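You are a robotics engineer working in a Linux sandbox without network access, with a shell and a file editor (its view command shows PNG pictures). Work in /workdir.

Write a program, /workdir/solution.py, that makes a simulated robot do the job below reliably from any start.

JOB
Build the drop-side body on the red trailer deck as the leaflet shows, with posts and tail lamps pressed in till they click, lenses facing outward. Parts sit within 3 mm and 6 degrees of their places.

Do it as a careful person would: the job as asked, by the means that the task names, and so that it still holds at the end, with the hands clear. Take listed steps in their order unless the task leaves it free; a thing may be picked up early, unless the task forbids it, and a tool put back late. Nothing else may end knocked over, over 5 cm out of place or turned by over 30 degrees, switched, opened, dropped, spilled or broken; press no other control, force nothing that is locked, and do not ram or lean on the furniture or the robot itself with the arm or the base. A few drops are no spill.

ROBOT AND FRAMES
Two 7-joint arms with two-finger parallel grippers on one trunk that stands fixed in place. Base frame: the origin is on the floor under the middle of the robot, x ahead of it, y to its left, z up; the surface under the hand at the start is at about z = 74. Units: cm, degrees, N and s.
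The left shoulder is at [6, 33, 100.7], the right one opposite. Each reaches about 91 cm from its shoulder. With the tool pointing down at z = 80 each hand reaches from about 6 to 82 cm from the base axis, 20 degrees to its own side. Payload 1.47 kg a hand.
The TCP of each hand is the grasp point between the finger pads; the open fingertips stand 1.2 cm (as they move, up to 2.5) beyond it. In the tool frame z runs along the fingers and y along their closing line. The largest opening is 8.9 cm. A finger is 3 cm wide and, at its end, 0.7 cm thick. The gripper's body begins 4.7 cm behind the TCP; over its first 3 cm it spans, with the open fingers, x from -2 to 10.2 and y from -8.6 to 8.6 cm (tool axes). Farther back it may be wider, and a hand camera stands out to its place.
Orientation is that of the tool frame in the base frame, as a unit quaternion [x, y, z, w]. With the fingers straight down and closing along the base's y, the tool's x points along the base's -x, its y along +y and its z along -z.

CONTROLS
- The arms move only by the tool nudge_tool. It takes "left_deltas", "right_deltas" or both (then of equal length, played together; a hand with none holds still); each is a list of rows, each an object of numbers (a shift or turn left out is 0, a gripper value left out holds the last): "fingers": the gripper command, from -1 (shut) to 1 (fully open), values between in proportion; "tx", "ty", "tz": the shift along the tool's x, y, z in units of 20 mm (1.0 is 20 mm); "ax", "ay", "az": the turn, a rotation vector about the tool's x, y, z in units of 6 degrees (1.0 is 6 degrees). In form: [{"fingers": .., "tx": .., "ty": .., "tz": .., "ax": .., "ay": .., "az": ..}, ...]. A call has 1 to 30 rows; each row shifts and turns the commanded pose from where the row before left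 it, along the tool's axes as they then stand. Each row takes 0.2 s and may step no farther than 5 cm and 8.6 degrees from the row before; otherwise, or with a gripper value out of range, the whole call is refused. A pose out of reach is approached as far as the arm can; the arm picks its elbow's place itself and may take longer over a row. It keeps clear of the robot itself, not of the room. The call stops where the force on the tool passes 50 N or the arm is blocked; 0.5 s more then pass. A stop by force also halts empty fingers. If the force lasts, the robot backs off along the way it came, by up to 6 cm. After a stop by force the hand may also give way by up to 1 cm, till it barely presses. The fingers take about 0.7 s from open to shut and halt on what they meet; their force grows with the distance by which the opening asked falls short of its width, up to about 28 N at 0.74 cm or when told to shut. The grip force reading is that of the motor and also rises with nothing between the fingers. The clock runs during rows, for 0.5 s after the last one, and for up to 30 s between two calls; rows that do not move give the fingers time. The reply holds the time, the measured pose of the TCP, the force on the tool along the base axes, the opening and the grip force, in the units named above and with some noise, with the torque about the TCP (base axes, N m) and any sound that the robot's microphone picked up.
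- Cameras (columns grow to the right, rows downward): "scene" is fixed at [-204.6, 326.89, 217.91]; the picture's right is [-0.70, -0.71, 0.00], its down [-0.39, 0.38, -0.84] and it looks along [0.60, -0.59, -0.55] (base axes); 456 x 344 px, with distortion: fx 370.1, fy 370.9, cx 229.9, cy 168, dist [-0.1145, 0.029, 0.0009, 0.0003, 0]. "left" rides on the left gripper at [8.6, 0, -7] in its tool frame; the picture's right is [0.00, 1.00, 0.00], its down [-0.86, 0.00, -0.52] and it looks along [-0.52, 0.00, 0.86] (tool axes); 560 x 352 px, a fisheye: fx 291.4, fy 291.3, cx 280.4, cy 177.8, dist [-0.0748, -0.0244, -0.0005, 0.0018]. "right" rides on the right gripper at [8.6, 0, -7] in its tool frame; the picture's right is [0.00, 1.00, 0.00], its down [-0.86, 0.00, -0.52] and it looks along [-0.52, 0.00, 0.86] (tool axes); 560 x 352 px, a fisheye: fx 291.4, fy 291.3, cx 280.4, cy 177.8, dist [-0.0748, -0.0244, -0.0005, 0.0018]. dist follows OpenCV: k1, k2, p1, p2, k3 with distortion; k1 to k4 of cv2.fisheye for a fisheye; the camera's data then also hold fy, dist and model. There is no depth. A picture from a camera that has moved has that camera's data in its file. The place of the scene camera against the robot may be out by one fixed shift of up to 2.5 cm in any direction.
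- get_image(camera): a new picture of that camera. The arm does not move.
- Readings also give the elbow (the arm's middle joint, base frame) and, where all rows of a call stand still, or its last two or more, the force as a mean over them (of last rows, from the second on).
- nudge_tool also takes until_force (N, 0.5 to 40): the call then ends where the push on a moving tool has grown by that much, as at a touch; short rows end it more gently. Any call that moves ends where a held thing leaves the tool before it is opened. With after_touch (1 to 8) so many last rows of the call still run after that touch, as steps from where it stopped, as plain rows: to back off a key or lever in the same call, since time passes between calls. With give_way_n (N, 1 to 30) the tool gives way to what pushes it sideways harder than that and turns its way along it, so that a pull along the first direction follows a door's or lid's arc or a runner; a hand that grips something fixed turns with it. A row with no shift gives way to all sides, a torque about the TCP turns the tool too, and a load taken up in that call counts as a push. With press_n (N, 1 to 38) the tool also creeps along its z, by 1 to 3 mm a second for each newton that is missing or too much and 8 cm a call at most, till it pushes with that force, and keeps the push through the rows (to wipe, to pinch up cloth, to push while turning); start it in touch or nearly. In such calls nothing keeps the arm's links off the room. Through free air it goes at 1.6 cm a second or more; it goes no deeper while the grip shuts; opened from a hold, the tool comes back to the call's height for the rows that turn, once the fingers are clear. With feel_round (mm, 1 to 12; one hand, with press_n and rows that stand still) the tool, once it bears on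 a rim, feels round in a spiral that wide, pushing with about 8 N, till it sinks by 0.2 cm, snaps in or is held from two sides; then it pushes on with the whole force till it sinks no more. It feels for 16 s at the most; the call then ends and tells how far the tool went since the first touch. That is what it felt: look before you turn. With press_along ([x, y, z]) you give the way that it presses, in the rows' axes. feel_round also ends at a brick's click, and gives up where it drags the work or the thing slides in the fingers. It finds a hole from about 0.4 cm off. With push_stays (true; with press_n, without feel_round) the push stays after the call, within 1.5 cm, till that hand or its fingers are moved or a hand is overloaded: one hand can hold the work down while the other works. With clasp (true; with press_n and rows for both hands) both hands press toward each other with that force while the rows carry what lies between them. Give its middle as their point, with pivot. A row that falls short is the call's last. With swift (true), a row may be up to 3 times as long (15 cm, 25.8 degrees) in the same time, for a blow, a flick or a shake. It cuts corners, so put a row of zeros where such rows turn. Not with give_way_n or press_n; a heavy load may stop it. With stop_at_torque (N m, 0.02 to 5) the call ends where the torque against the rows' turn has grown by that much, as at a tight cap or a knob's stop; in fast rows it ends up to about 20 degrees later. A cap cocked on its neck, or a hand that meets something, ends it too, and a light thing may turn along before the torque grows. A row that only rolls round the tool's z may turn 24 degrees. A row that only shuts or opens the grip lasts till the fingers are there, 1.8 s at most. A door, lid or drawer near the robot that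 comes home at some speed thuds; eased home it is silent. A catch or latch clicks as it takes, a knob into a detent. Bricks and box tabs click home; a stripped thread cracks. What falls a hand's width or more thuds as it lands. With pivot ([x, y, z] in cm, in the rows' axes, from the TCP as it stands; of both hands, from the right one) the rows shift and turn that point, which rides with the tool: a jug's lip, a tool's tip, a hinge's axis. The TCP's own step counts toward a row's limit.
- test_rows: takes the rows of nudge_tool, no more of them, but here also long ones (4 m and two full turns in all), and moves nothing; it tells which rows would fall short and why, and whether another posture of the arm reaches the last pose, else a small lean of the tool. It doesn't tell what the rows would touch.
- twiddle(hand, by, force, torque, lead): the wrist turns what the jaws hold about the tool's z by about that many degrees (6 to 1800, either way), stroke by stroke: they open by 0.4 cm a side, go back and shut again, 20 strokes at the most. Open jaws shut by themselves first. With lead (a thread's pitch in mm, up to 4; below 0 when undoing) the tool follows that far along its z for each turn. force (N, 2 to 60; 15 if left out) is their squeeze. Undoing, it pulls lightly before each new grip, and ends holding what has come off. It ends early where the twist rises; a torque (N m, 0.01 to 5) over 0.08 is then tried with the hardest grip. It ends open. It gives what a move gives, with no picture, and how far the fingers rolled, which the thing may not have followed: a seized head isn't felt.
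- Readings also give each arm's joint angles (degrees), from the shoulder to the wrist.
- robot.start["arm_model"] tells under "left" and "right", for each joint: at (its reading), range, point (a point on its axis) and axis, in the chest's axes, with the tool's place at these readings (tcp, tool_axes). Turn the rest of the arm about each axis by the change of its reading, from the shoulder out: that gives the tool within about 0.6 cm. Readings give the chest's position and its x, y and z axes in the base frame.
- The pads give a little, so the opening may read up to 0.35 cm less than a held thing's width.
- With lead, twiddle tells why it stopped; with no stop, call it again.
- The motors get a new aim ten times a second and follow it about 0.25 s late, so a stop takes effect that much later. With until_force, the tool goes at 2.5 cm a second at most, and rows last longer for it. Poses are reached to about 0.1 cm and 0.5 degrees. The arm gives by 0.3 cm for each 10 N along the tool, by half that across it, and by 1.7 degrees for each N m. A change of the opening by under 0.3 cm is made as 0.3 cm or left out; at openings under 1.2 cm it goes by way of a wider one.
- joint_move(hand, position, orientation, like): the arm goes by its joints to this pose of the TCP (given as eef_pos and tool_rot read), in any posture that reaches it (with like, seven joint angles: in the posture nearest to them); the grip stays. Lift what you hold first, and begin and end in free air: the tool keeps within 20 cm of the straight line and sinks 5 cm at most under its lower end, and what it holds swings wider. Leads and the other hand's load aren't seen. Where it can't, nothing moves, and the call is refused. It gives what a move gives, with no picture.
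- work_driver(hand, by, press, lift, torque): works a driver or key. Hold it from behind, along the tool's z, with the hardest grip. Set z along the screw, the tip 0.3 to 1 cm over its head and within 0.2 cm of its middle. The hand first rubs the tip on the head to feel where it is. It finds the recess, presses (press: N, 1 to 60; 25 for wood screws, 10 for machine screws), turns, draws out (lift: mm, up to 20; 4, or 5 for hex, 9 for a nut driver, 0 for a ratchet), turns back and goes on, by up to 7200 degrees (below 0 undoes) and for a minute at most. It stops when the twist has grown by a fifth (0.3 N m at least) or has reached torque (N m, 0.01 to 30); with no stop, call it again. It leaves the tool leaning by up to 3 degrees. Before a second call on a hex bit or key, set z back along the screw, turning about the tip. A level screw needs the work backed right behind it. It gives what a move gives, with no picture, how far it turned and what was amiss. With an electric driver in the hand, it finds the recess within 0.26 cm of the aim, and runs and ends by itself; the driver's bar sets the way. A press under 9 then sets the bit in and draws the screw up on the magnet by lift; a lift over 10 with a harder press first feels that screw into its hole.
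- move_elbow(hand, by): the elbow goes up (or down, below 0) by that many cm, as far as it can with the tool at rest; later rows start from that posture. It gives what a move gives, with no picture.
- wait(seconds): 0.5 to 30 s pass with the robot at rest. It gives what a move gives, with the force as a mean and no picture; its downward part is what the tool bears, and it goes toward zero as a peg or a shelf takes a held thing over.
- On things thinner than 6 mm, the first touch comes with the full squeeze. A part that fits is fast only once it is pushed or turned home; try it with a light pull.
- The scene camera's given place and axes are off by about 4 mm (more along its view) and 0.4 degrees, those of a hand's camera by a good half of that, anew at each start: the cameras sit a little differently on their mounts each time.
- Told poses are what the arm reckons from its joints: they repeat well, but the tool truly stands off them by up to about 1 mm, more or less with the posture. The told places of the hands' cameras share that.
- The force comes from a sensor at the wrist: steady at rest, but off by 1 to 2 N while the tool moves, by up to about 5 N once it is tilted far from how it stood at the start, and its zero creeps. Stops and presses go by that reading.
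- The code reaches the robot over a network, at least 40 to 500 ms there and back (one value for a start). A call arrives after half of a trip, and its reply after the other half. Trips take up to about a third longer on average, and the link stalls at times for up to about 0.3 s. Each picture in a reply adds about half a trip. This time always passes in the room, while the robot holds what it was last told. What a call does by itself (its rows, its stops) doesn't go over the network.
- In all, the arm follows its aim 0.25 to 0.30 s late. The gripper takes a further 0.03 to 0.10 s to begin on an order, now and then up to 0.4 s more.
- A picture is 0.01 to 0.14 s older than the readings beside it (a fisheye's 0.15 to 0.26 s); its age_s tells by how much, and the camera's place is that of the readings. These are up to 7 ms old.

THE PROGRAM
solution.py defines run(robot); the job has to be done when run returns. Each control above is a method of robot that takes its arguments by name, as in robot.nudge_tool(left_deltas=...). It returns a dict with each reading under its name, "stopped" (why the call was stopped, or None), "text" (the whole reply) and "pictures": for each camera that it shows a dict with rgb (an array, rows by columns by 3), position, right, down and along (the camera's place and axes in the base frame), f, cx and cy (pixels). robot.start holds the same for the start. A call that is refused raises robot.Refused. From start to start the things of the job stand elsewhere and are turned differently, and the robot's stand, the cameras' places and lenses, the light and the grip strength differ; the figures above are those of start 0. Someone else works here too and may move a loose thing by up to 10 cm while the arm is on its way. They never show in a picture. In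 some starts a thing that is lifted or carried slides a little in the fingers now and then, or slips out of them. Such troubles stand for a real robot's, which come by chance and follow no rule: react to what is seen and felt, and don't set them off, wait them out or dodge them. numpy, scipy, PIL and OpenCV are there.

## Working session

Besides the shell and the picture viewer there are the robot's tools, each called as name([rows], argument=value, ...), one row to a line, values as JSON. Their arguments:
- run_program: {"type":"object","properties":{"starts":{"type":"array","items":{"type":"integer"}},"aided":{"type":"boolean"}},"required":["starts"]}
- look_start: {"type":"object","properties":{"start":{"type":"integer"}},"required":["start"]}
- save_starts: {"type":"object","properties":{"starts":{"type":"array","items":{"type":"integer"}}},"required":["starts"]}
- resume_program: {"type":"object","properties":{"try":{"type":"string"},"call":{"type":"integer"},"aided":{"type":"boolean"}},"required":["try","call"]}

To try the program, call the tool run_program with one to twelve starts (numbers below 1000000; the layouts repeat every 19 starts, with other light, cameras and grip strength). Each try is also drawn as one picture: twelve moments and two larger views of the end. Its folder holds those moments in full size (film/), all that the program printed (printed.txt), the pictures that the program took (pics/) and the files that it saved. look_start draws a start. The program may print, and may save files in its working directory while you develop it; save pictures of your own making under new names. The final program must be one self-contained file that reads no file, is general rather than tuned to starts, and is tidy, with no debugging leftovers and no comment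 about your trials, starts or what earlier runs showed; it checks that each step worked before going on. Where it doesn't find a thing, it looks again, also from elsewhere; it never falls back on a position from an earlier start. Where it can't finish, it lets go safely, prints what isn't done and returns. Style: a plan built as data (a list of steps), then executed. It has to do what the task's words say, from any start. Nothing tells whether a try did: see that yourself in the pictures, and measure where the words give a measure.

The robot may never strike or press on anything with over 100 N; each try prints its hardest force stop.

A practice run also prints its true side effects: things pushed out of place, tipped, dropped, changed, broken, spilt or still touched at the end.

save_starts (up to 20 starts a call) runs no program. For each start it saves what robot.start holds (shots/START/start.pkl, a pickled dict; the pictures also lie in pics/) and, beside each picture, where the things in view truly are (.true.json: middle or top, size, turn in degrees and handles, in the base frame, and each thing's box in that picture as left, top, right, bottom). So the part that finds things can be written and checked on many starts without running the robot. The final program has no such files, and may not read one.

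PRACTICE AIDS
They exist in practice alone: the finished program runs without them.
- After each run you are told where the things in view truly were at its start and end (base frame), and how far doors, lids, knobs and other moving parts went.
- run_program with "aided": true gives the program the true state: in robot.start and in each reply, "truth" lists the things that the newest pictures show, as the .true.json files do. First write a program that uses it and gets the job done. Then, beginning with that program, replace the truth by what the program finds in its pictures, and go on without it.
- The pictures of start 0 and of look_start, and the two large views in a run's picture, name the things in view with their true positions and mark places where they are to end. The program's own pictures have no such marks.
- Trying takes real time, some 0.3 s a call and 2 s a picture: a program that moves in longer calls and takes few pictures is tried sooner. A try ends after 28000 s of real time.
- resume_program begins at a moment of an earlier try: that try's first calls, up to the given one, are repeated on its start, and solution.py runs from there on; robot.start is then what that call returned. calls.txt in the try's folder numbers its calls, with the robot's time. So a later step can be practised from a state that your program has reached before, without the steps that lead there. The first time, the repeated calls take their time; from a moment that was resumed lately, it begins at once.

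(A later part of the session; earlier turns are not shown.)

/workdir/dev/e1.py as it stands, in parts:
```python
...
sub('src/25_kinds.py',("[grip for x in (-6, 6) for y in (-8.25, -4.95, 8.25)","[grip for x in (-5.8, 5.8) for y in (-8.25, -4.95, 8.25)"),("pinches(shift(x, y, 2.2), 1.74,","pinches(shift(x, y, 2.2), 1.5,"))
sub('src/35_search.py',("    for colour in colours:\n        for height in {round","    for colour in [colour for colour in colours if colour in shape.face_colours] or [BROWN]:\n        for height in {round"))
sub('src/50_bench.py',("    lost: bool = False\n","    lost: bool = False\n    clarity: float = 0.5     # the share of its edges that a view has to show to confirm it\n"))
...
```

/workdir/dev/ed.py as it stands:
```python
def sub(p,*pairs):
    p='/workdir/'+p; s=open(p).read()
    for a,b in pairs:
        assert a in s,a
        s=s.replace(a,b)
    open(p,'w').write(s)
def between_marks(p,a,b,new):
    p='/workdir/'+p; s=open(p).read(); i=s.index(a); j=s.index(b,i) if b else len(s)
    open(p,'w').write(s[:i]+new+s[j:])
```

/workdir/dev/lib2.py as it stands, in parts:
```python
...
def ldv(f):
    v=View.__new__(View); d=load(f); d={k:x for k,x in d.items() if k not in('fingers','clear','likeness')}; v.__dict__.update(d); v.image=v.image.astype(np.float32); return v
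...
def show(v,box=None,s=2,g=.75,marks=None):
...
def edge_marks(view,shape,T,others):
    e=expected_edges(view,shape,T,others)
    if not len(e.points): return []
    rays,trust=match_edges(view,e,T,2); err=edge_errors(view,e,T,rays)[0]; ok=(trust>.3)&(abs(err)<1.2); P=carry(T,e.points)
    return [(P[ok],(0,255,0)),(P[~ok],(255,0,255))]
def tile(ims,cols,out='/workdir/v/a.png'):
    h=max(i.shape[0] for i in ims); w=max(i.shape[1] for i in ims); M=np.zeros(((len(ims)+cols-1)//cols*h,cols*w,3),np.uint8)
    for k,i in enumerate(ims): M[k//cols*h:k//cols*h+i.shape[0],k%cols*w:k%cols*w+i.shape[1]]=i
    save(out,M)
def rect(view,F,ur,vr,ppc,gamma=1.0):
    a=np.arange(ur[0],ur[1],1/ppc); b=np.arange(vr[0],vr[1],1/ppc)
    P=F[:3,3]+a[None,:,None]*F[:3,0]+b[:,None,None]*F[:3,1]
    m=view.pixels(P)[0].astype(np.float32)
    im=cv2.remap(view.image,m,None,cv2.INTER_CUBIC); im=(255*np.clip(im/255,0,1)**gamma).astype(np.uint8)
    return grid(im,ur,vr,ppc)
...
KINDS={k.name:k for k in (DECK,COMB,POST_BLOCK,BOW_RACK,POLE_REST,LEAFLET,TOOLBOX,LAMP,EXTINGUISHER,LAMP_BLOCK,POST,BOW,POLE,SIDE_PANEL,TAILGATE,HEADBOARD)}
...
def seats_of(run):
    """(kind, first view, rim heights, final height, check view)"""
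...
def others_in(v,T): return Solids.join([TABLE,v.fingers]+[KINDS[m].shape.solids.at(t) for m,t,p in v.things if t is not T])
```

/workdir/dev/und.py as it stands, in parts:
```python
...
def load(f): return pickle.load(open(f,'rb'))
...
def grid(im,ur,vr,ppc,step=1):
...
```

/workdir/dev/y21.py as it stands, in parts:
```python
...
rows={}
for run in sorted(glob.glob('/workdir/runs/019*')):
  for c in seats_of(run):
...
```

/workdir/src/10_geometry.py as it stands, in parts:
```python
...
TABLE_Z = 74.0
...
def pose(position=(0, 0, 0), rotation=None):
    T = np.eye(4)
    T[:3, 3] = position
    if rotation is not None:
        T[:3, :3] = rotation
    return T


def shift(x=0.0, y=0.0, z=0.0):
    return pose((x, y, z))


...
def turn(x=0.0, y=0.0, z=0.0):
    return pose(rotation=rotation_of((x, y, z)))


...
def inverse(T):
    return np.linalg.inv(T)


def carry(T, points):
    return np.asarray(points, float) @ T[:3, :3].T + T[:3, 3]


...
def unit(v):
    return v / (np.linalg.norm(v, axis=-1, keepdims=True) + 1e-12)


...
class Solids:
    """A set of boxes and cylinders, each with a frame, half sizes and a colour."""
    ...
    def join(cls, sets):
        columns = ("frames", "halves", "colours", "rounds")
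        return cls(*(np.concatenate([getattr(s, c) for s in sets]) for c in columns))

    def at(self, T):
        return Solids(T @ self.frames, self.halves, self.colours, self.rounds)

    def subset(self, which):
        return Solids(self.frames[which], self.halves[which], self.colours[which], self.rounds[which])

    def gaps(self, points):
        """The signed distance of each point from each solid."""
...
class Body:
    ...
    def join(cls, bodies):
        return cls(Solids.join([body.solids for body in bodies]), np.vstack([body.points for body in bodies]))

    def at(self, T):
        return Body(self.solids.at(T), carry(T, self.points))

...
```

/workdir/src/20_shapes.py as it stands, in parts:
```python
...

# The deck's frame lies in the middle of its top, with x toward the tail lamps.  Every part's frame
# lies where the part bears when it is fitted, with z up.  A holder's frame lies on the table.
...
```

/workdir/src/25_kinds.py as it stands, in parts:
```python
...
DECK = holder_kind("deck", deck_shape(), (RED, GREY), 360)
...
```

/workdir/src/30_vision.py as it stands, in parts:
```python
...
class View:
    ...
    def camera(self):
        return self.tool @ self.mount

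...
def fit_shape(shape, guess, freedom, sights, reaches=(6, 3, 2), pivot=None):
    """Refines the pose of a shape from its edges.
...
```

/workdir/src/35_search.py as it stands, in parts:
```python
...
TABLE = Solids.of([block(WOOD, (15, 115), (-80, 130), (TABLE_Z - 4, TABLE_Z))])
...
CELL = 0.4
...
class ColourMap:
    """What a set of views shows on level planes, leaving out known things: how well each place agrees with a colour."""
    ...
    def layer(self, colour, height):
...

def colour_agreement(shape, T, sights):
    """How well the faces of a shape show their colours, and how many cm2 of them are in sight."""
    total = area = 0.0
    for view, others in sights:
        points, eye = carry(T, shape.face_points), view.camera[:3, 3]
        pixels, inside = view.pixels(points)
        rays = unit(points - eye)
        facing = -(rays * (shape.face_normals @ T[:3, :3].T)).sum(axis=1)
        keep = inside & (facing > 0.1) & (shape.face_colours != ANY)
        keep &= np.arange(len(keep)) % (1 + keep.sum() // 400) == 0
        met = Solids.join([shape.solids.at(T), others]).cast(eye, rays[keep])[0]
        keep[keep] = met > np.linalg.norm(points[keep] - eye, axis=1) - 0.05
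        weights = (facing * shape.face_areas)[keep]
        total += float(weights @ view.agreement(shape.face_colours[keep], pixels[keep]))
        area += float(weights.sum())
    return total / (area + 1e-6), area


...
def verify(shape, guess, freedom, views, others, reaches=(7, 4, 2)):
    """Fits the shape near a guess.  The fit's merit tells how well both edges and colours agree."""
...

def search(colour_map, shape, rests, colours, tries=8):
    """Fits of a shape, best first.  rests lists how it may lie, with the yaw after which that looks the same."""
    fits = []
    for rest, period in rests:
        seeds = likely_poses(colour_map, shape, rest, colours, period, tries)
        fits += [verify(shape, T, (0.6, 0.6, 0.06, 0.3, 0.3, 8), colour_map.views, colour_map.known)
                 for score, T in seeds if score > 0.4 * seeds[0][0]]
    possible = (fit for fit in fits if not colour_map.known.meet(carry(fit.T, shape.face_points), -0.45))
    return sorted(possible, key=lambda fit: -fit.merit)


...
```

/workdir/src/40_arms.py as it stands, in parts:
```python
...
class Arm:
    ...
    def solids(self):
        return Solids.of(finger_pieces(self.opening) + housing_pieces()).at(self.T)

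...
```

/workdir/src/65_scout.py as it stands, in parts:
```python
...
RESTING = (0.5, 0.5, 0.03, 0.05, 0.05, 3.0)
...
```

```bash
cd /workdir/dev; export OMP_NUM_THREADS=1; cat > y22.py <<'E'
from lib2 import *
rows={}
for run in sorted(glob.glob('/workdir/runs/019*')):
  for c in seats_of(run):
    if 'check' not in c: continue
    v=ldv(f"{run}/v_{c['check']:03d}.pkl"); n=c['kind']; S=KINDS[n].shape
    T=min([T for m,T,p in v.things if m==n and p=='Thing'],key=lambda T:np.linalg.norm(carry(T,S.centre)-carry(v.tool,(2,0,8)))); o=others_in(v,T)
    D=v.things[0][1]; df=fit_shape(DECK.shape,D,RESTING,[(v,others_in(v,D))],(6,3,2),inverse(D)@pose(carry(T,S.centre))); T0=T; T=df.T@inverse(D)@T
    ft=fit_shape(S,T,(.1,.25,.4,1.5,1.5,2),[(v,o)],(6,3,2),pose(S.centre)); d=carry(inverse(T)@ft.T,S.centre)-S.centre
    ca=colour_agreement(S,ft.T,[(v,o)])
    # the same with a wrong guess, 1.2 cm aside
    W=fit_shape(S,T@shift(y=1.2),(.1,.25,.4,1.5,1.5,2),[(v,o)],(6,3,2),pose(S.centre)); cw=colour_agreement(S,W.T,[(v,o)])
    rows.setdefault(n,[]).append('%s:%d s%.2f c%.2f y%.2f z%.2f|%.2f,%.2f'%(run[-1],c['check'],ft.support,ca[0],d[1],d[2],W.support,cw[0]))
for n,r in rows.items():
    print(n); 
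    for i in range(0,len(r),4): print('  '+'   '.join(r[i:i+4]).replace('0.','.'))
E
python y22.py
```

```text
fire extinguisher
  0:28 s.68 c.58 y.07 z-.02|.05,.27   4:25 s.80 c.70 y.01 z.14|.08,.27   6:40 s.89 c.89 y-.08 z-.03|.09,.13   8:33 s.40 c.64 y-.03 z-.01|.15,.24
toolbox
  0:31 s.94 c.94 y-.02 z.12|.63,.79   4:28 s.92 c.94 y-.03 z.22|.61,.78   6:43 s.92 c.94 y-.06 z.07|.62,.78   8:36 s.85 c.94 y-.05 z-.04|.40,.81
side panel
  0:46 s.81 c.95 y.19 z-.07|.25,.02   0:49 s.74 c.95 y.05 z-.07|.26,.01   0:52 s.97 c.96 y-.01 z-.10|.14,.02   0:55 s.94 c.95 y.04 z-.08|.24,.02
  4:43 s.88 c.97 y-.07 z-.13|.25,.03   4:46 s.86 c.96 y-.09 z-.10|.25,.06   4:49 s.69 c.98 y.02 z-.05|.20,.02   4:52 s.80 c.98 y-.01 z-.05|.27,.02
  6:58 s.84 c.95 y-.07 z-.10|.26,.04   6:61 s.83 c.87 y.03 z-.13|.25,.10   6:65 s.35 c.00 y-.09 z-.02|.25,.02   6:70 s.82 c.97 y.09 z.01|.22,.36
  8:94 s.98 c.99 y.05 z.17|.30,.04
tailgate
  0:58 s.95 c.91 y.07 z.28|.03,.36   4:55 s.95 c.93 y-.04 z.32|.08,.36   6:74 s.92 c.93 y-.06 z.13|.16,.34
headboard
  0:61 s.99 c.98 y-.02 z-.28|.27,.09   4:59 s.99 c.96 y-.10 z.11|.34,.09   6:78 s.96 c.94 y-.01 z-.10|.32,.08
roof bow
  0:64 s.94 c.91 y-.09 z.06|.23,.09   0:67 s.95 c.90 y.08 z.01|.12,.07   0:70 s.48 c.70 y-.01 z.27|.20,.52   4:63 s.89 c.87 y.12 z.04|.23,.09
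  4:66 s.93 c.84 y.05 z.07|.19,.08   4:69 s.96 c.93 y-.01 z.15|.48,.45   6:82 s.95 c.95 y.05 z.16|.08,.08   6:85 s.95 c.95 y.14 z.08|.23,.12
  6:88 s.97 c.97 y-.02 z.02|.29,.56
ridge pole
  0:74 s.53 c.78 y-.02 z-.03|.09,.17   4:73 s.58 c.75 y-.05 z-.05|.10,.16   6:94 s.58 c.78 y.03 z-.07|.08,.16   6:97 s.64 c.80 y.01 z-.12|.08,.17
  6:100 s.71 c.79 y.09 z-.09|.17,.19
```

```bash
cd /workdir/runs; grep -h -B7 -A1 "DROP" 019_start6/log.txt 019_start8/log.txt | cut -c1-170 | grep -v "fit\|TROUB\|resume"; grep -c . 019_start8/calls.txt; ls 019_start8 | grep -v "^v_\|^s_"; grep "search\|FIND" 019_start8/log.txt | tail -22 | cut -c1-100
```

```text
   #86 t191 r slide u7 [68.16 -21.87 84.73] e [-0.01 -0.01 0.03] 0.3 F [ 0.  0. -0.] w3.39  
   #87 look r 022
   #88 t192 r slide [68.26 -21.82 84.22] e [0.04 -0.01 -0.01] 0.2 F [ 0.  0. -0.] w3.39  
   #89 t194 r slide u5 [68.27 -21.78 83.43] e [0.05 0.03 2.12] 0.2 F [0. 0. 0.] w3.39 stopped in row 6 (right): UF 
   #90 t196 r DROP [68.56 -21.76 83.80] e [0.00 0.00 0.00] 0.0 F [1. 0. 0.] w0.00 stopped in row 4 (right): the force on the tool passed its limit at 50 N (the readings a
--
   #146 look l 032
   #147 t311 l slide u7 [58.98 41.48 78.00] e [-0.08 -0.03 0.00] 0.2 F [ 0. -0.  0.] w2.89  
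   #148 t312 l fing0.0 [58.98 41.48 78.00] e [-0.08 -0.03 0.00] 0.2 F [ 0. -0.  0.] w1.33  
   #149 t314 l slide [59.06 41.49 81.05] e [-0.00 -0.02 0.05] 0.2 F [ 0. -0.  0.] w1.17  
SEAT fire extinguisher left lean 0 at [70.87 17.86 77.74] real 263
   #150 t314 l DROP [59.04 41.48 81.54] e [0.00 0.00 0.00] 0.0 F [ 0. -0. -0.] w0.00 stopped in row 1 (left): the held thing left the tool; cp is now the measured one 
--
   #180 t353 r slide u7 [67.45 -37.53 81.33] e [-0.03 0.05 0.05] 0.1 F [0. 0. 0.] w3.20  
   #181 t354 r fing0.0 [67.47 -37.53 81.34] e [-0.01 0.05 0.06] 0.1 F [0. 0. 0.] w1.60  
   #182 t356 r slide [67.45 -37.55 84.24] e [-0.03 0.03 -0.04] 0.1 F [ 0.  0. -0.] w1.60  
SEAT post right lean 0 at [48.29 -15.67 78.47] real 302
   #183 t357 r slide [67.44 -37.52 94.02] e [-0.04 0.06 -0.07] 0.2 F [-0.  0. -1.] w1.60  
   #184 t360 r DROP [58.22 -22.99 94.94] e [0.00 0.00 0.00] 0.0 F [-1.  0.  1.] w0.00 stopped (right): the held thing left the tool; cp is now the measured one thud
669
calls.txt
film
film.png
log.txt
pics
printed.txt
solution.py
  search (2, 3, 9) 0.22 0.17 0.14 [44.16 36.82 74.49] -45
  search (2, 3, 9) 0.65 0.09 [44.14 36.79 74.50] -98
  search (2, 3, 9) 0.14 0.08 0.07 [91.86 34.24 74.50] -15
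  search (2, 3, 9) 0.63 0.47 0.15 [92.09 34.09 74.50] 60
  search (2,) 0.14 [73.54 11.81 74.00] 0
  search (2,) 0.20 [73.55 11.87 74.00] -0
  search (1,) 0.18 0.07 0.05 [71.67 55.47 74.00] -0
  search (1,) 0.23 0.11 0.09 [72.34 55.35 73.98] 1
  FIND AGAIN post
  search (2,) 0.88 0.55 0.45 [64.52 -23.05 74.79] 77
  FIND AGAIN side panel
  search (7,) 0.03 0.01 0.01 [40.52 -14.00 78.81] 6
  search (7,) 0.30 0.29 0.26 [33.54 -64.10 74.28] -176
  search (7,) 0.24 0.24 0.22 [37.58 -58.29 78.82] 180
  FIND AGAIN side panel
  search (7,) 0.71 0.71 0.21 [39.57 -11.96 78.73] 16
  FIND AGAIN side panel
  search (7,) 0.69 0.69 0.21 [40.15 -26.80 74.28] -179
  FIND AGAIN side panel
  search (7,) 0.91 0.91 0.49 [40.45 -18.05 74.26] 3
  FIND AGAIN side panel
  search (7,) 0.78 0.78 0.56 [38.95 -26.11 74.29] 159
```

```bash
cd /workdir/dev; export OMP_NUM_THREADS=1; grep -A12 "FIND AGAIN side" ../runs/019_start8/log.txt | grep "look" | awk '{printf $NF" "}'; cat > y23.py <<'E'
from lib2 import *
run='/workdir/runs/019_start8'; ims=[]
v=ldv(f'{run}/v_090.pkl'); ims.append(show(v,(130,60,430,300),2.4,g=.9))
v=ldv(f'{run}/v_081.pkl'); ims.append(show(v,(130,60,430,300),2.4,g=.9))
v=ldv(f'{run}/v_082.pkl'); ims.append(show(v,(130,60,430,300),2.4,g=.9))
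v=ldv(sorted(glob.glob(f'{run}/v_*.pkl'))[-1]); ims.append(show(v,(130,60,430,300),2.4,g=.9))
tile(ims,2)
E
python y23.py
```

```text
059 060 061 076 077 078 087 088 089 106 107 108 115 116 117 
```

View /workdir/v/a.png

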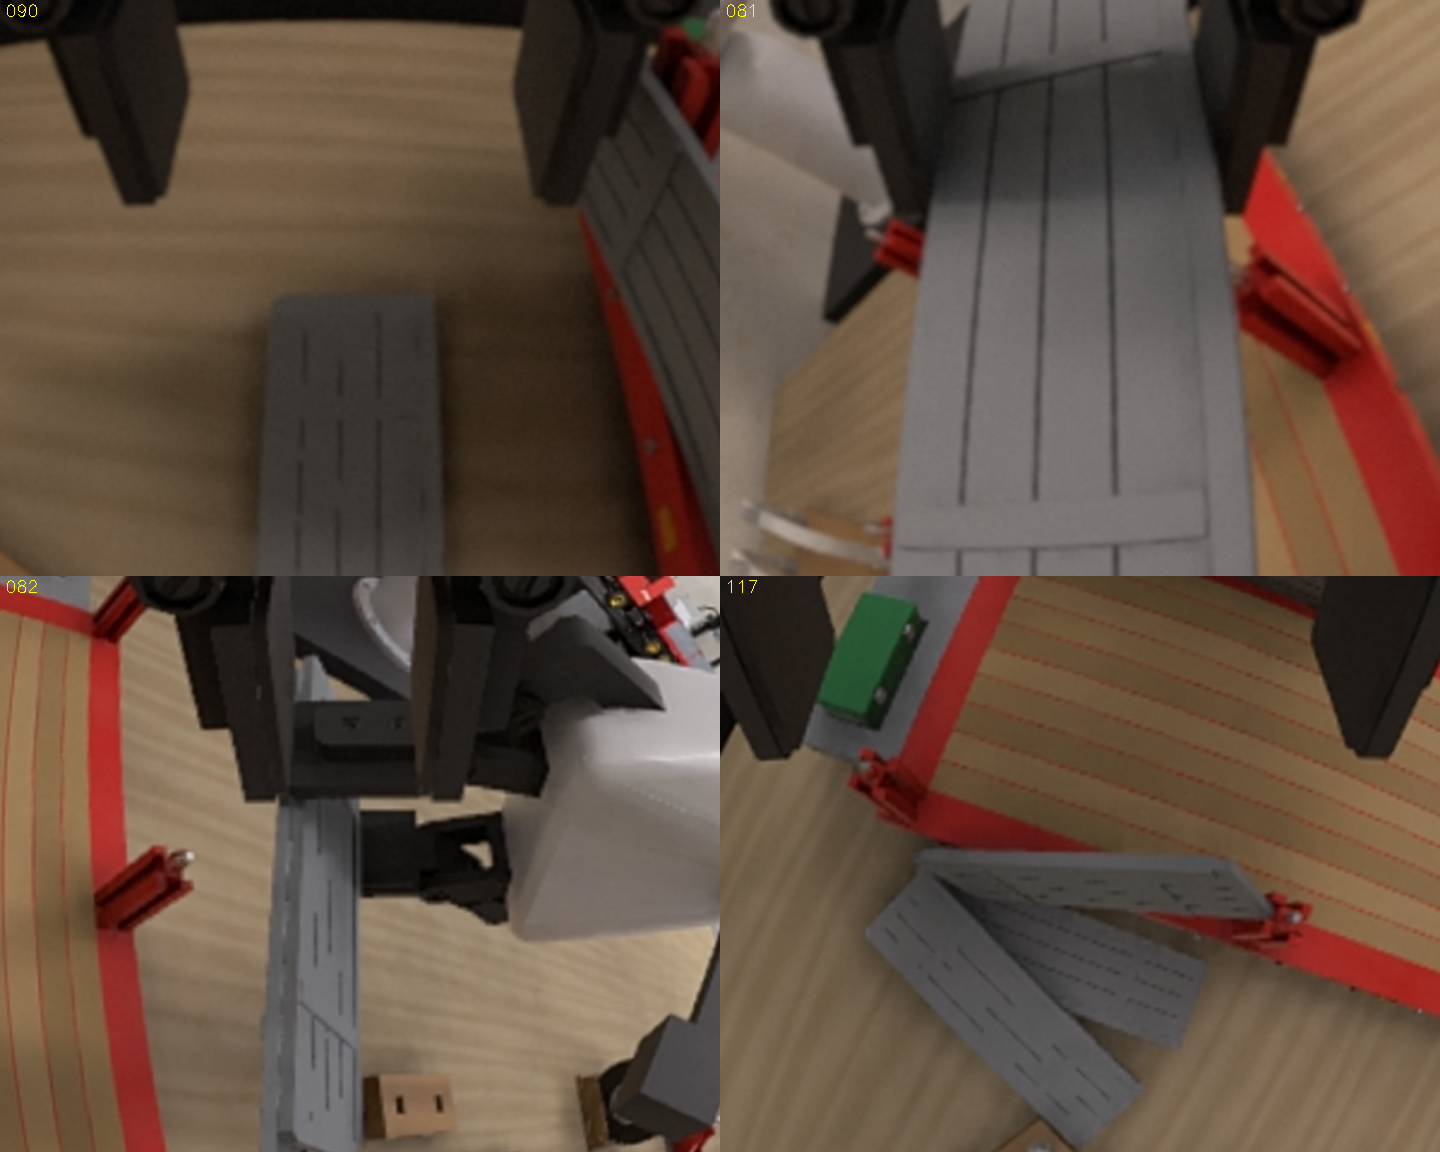

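```bash
cd /workdir/dev; export OMP_NUM_THREADS=1; cat > y24.py <<'E'
from lib2 import *
ims=[]
def face(run,i,name,which=None):
    v=ldv(f'/workdir/runs/{run}/v_{i:03d}.pkl'); c=[T for n,T,p in v.things if n==name]
    T=max(c,key=lambda T:abs(unit(v.camera[:3,3]-T[:3,3])@T[:3,1])/np.linalg.norm(v.camera[:3,3]-T[:3,3])) if which is None else c[which]
    T=fit_shape(KINDS[name].shape,T,(.2,.1,.1,.5,.5,1),[(v,others_in(v,T))]).T
    s=np.sign((v.camera[:3,3]-T[:3,3])@T[:3,1]); F=T@shift(y=.22*s)@turn(x=-90)
    ims.append(rect(v,F,(-8,8),(-5,.5),44,.7))
best=[]
for run in ('018_start3','019_start0','019_start4','019_start6'):
    for f in sorted(glob.glob(f'/workdir/runs/{run}/v_*.pkl')):
        d=load(f); cam=(d['tool']@d['mount'])
        for n,T,p in d.get('things',[]):
            if n in('tailgate','side panel') and p=='Thing' and T[2,3]>77:
                c=carry(T,(0,0,2.3)); r=cam[:3,3]-c
                if unit(-r)@cam[:3,2]>.75: best.append((abs(unit(r)@T[:3,1])/np.linalg.norm(r),n,run,int(f[-7:-4])))
best.sort(reverse=True)
for n in('tailgate','side panel'):
    for b in [b for b in best if b[1]==n][:4]: print(b); face(b[2],b[3],n)
tile(ims,2)
E
python y24.py; grep -A14 "^OFFER side" ../runs/019_start8/log.txt | grep -c . ; python lg.py 019_start8 | grep "TAKE side" | sed 's/.*TAKE/TAKE/; s/<.*w0/ w0/' | cut -c1-60
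```

```text
(np.float64(0.023988521628538366), 'tailgate', '019_start6', 86)
(np.float64(0.02356091960353739), 'tailgate', '019_start4', 67)
(np.float64(0.02269689315997011), 'tailgate', '019_start6', 80)
(np.float64(0.022663836156072432), 'tailgate', '018_start3', 23)
(np.float64(0.025196431760892066), 'side panel', '019_start6', 69)
(np.float64(0.02516151298608253), 'side panel', '019_start6', 67)
(np.float64(0.02417821314305121), 'side panel', '019_start6', 64)
(np.float64(0.02415686890072269), 'side panel', '019_start0', 52)
31
TAKE side panel L/0@60,28  w0.56
TAKE side panel L/0@63,28  w0.56
TAKE side panel L/0@39,-11 <079> pane(.03 -.22 -.01 0.0|.75)
TAKE side panel L/0@39,-12 <080> pane(.17 .15 0 -0.7|.76) w4
TAKE side panel R/46@50,1  w0.88
TAKE side panel L/0@40,-26 <090> pane(.22 -.07 -.01 0.6|.75)
TAKE side panel R/47@58,1  w0.61
TAKE side panel L/0@67,29  w0.56
TAKE side panel L/0@70,29  w0.56
```

View /workdir/v/a.png

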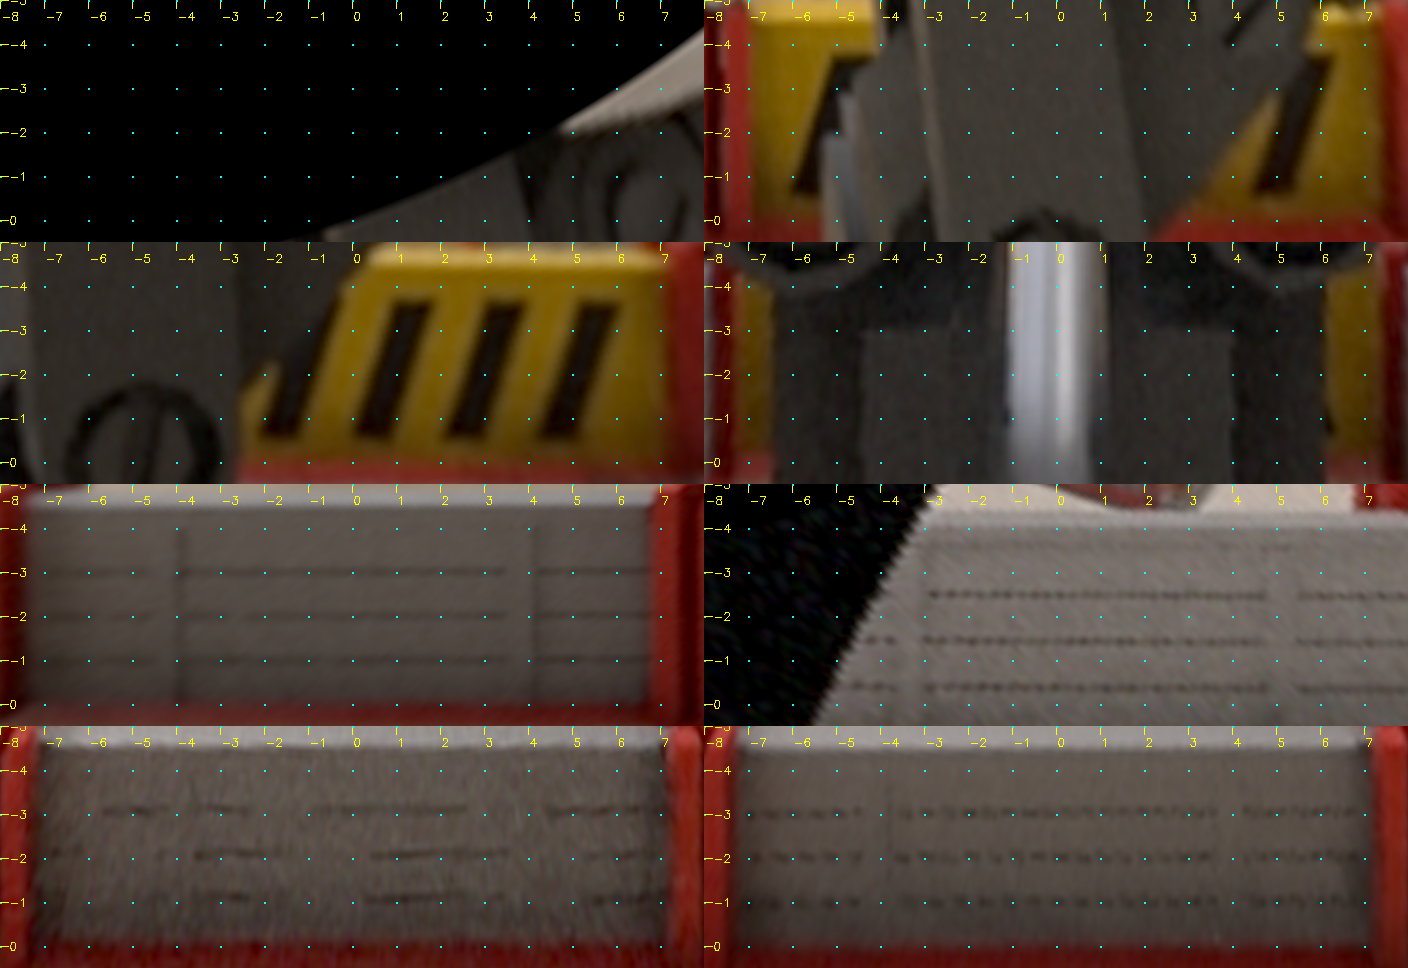

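```bash
cd /workdir/dev; cat > e3.py <<'E'
from ed import *
sub('src/35_search.py',("""def colour_agreement(shape, T, sights):""",'''def tumbled_poses(colour_map, shape, colours, count=5, swarm=1500):
    """The most promising poses of a shape that may lean in any way: a swarm of poses climbs toward its colours."""
    heights, chance = TABLE_Z + np.arange(-0.5, 22, 0.5), np.random.default_rng(0)
    volume = np.array([[colour_map.layer(colour, height) for colour in colours] for height in heights]) ** 2
    volume[0] = 0
    volume = np.concatenate([volume, volume.max(axis=1, keepdims=True)], axis=1).transpose(1, 3, 2, 0)
    origin, cell = np.r_[colour_map.grid[0, 0], heights[0]], np.array([CELL, CELL, 0.5])
    inner = chance.choice(np.nonzero(np.isin(shape.face_colours, colours))[0], 70)
    outer = shape.face_points + shape.face_normals
    points = np.vstack([shape.face_points[inner], chance.choice(outer[shape.solids.gaps(outer).min(axis=0) > 0.9], 50)])
    points -= shape.centre
    tints = [colours.index(colour) for colour in shape.face_colours[inner]] + [-1] * 50
    weights = np.r_[np.full(70, 1 / 70), np.full(50, -0.7 / 50)]
    levers = np.sqrt((points ** 2).sum(axis=1).mean() - (points ** 2).mean(axis=0))

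    def worth(places, turns):
        cells = np.rint((points @ np.swapaxes(turns, 1, 2) + places[:, None] - origin) / cell).astype(int)
        x, y, z = np.clip(cells, 0, np.array(volume.shape[1:]) - 1).T
        return volume[tints, x.T, y.T, z.T] @ weights

    odds = volume[0].ravel().astype(float) ** 4 + 1e-12
    seeds = np.transpose(np.unravel_index(chance.choice(len(odds), swarm, p=odds / odds.sum()), volume.shape[1:]))
    turns = Rotation.from_quat(chance.normal(size=(swarm, 4))).as_matrix()
    places = origin + seeds * cell - (turns @ chance.choice(points[:70], swarm)[..., None])[..., 0]
    scores = worth(places, turns)
    for stride in np.geomspace(1.2, 0.08, 120):
        steps = stride * chance.normal(size=(swarm, 6)) * (chance.random((swarm, 6)) < 0.6)
        new_places = places + (turns @ steps[:, :3, None])[..., 0]
        new_turns = turns @ Rotation.from_rotvec(steps[:, 3:] / levers).as_matrix()
        new_scores = worth(new_places, new_turns)
        better = new_scores > scores
        places[better], turns[better], scores[better] = new_places[better], new_turns[better], new_scores[better]
    chosen = []
    for i in np.argsort(-scores)[:300]:
        T = pose(places[i], turns[i]) @ pose(-shape.centre)
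        if len(chosen) < count and all(shape.solids.at(other).gaps(carry(T, shape.face_points[inner])).min(axis=0).mean() > 0.2
                                       for other in chosen):
            chosen.append(T)
    return chosen


def colour_agreement(shape, T, sights):'''),
('''def search(colour_map, shape, rests, colours, tries=8):
    """Fits of a shape, best first.  rests lists how it may lie, with the yaw after which that looks the same."""
    fits = []
''','''def tumbled_fits(colour_map, shape, colours):
    """Fits of a shape that may lean in any way.  Its colours alone leave open which way round it lies."""
    def fit(T, reaches):
        return verify(shape, T, (0.4, 0.4, 0.4, 8, 8, 8), colour_map.views, colour_map.known, reaches)

    flips = [pose(shape.centre) @ flip @ pose(-shape.centre) for flip in (np.eye(4), turn(x=180), turn(y=180), turn(z=180))]
    rough = [fit(T @ flip, (5, 3)) for T in tumbled_poses(colour_map, shape, colours) for flip in flips]
    return [fit(best.T, (4, 3, 2)) for best in sorted(rough, key=lambda fit: -fit.merit)[:4]]


def search(colour_map, shape, rests, colours, tries=8, tumbled=False):
    """Fits of a shape, best first.  rests lists how it may lie, with the yaw after which that looks the same."""
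    fits = [replace(fit, merit=0.85 * fit.merit) for fit in tumbled_fits(colour_map, shape, colours)] if tumbled else []
'''))
E
python e3.py; cat > y25.py <<'E'
from lib2 import *
ims=[]
for r,name,ids,c in [('019_start8','side panel',(59,60,61),(40,-16)),('019_start8','side panel',(76,77,78),(40,-16)),('019_start8','side panel',(115,116,117),(40,-16)),('019_start8','post',(40,41,42),(58,-23)),('019_start6','tail lamp',(23,24,25),(68,-21)),('019_start6','fire extinguisher',(33,34,35),(59,41))]:
    vs=[ldv(f'/workdir/runs/{r}/v_{i:03d}.pkl') for i in ids]; K=KINDS[name]; known=others_in(vs[0],None).subset(slice(0,1)); known=Solids.join([TABLE]+[KINDS[m].shape.solids.at(t) for m,t,p in vs[0].things])
    t=time.time(); cm=ColourMap(vs,known,np.array(c)+[(-18,-18),(18,18)]); P=tumbled_poses(cm,K.shape,K.colours); t1=time.time(); F=sorted(tumbled_fits(cm,K.shape,K.colours),key=lambda f:-f.merit); t2=time.time()
    print(name,ids,'%.1f %.1f'%(t1-t,t2-t1),len(P),[carry(T,K.shape.centre).round(1).tolist() for T in P[:2]],['%.2f'%f.merit for f in F],carry(F[0].T,K.shape.centre),F[0].T[2,:3])
    v=vs[0]; ims.append(show(v,(carry(F[0].T,K.shape.centre),190,160),2.5,marks=edge_marks(v,K.shape,F[0].T,Solids.join([known,v.fingers]))))
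tile(ims,3)
E
OMP_NUM_THREADS=1 python y25.py
```

```text
side panel (59, 60, 61) 1.2 0.8 5 [[30.5, 3.3, 97.5], [30.6, 4.3, 102.3]] ['0.43', '0.43', '0.43', '0.43'] [28.5   4.03 92.48] [-0.16 -0.44  0.89]
side panel (76, 77, 78) 1.2 1.0 5 [[27.5, 4.1, 91.4], [28.1, 2.3, 92.0]] ['0.39', '0.38', '0.37', '0.37'] [27.67  4.08 91.25] [ 0.64  0.55 -0.53]
side panel (115, 116, 117) 1.2 1.4 5 [[30.4, 6.5, 99.2], [36.6, -22.5, 79.0]] ['0.34', '0.33', '0.33', '0.33'] [ 37.9  -22.75  81.34] [0.93 0.34 0.11]
post (40, 41, 42) 1.1 1.5 5 [[66.6, -21.5, 74.9], [66.2, -22.0, 75.8]] ['0.52', '0.43', '0.42', '0.40'] [ 66.27 -21.64  75.37] [0.83 0.35 0.44]
tail lamp (23, 24, 25) 1.3 1.4 5 [[71.4, -17.8, 80.9], [70.4, -19.3, 80.6]] ['0.03', '0.02', '0.01', '0.01'] [ 71.37 -17.69  80.93] [ 0.07 -0.87 -0.49]
fire extinguisher (33, 34, 35) 1.1 0.9 5 [[59.6, 58.9, 96.1], [66.6, 60.2, 93.6]] ['0.22', '0.20', '0.19', '0.15'] [66.88 60.1  93.51] [ 0.25  0.95 -0.2 ]
```

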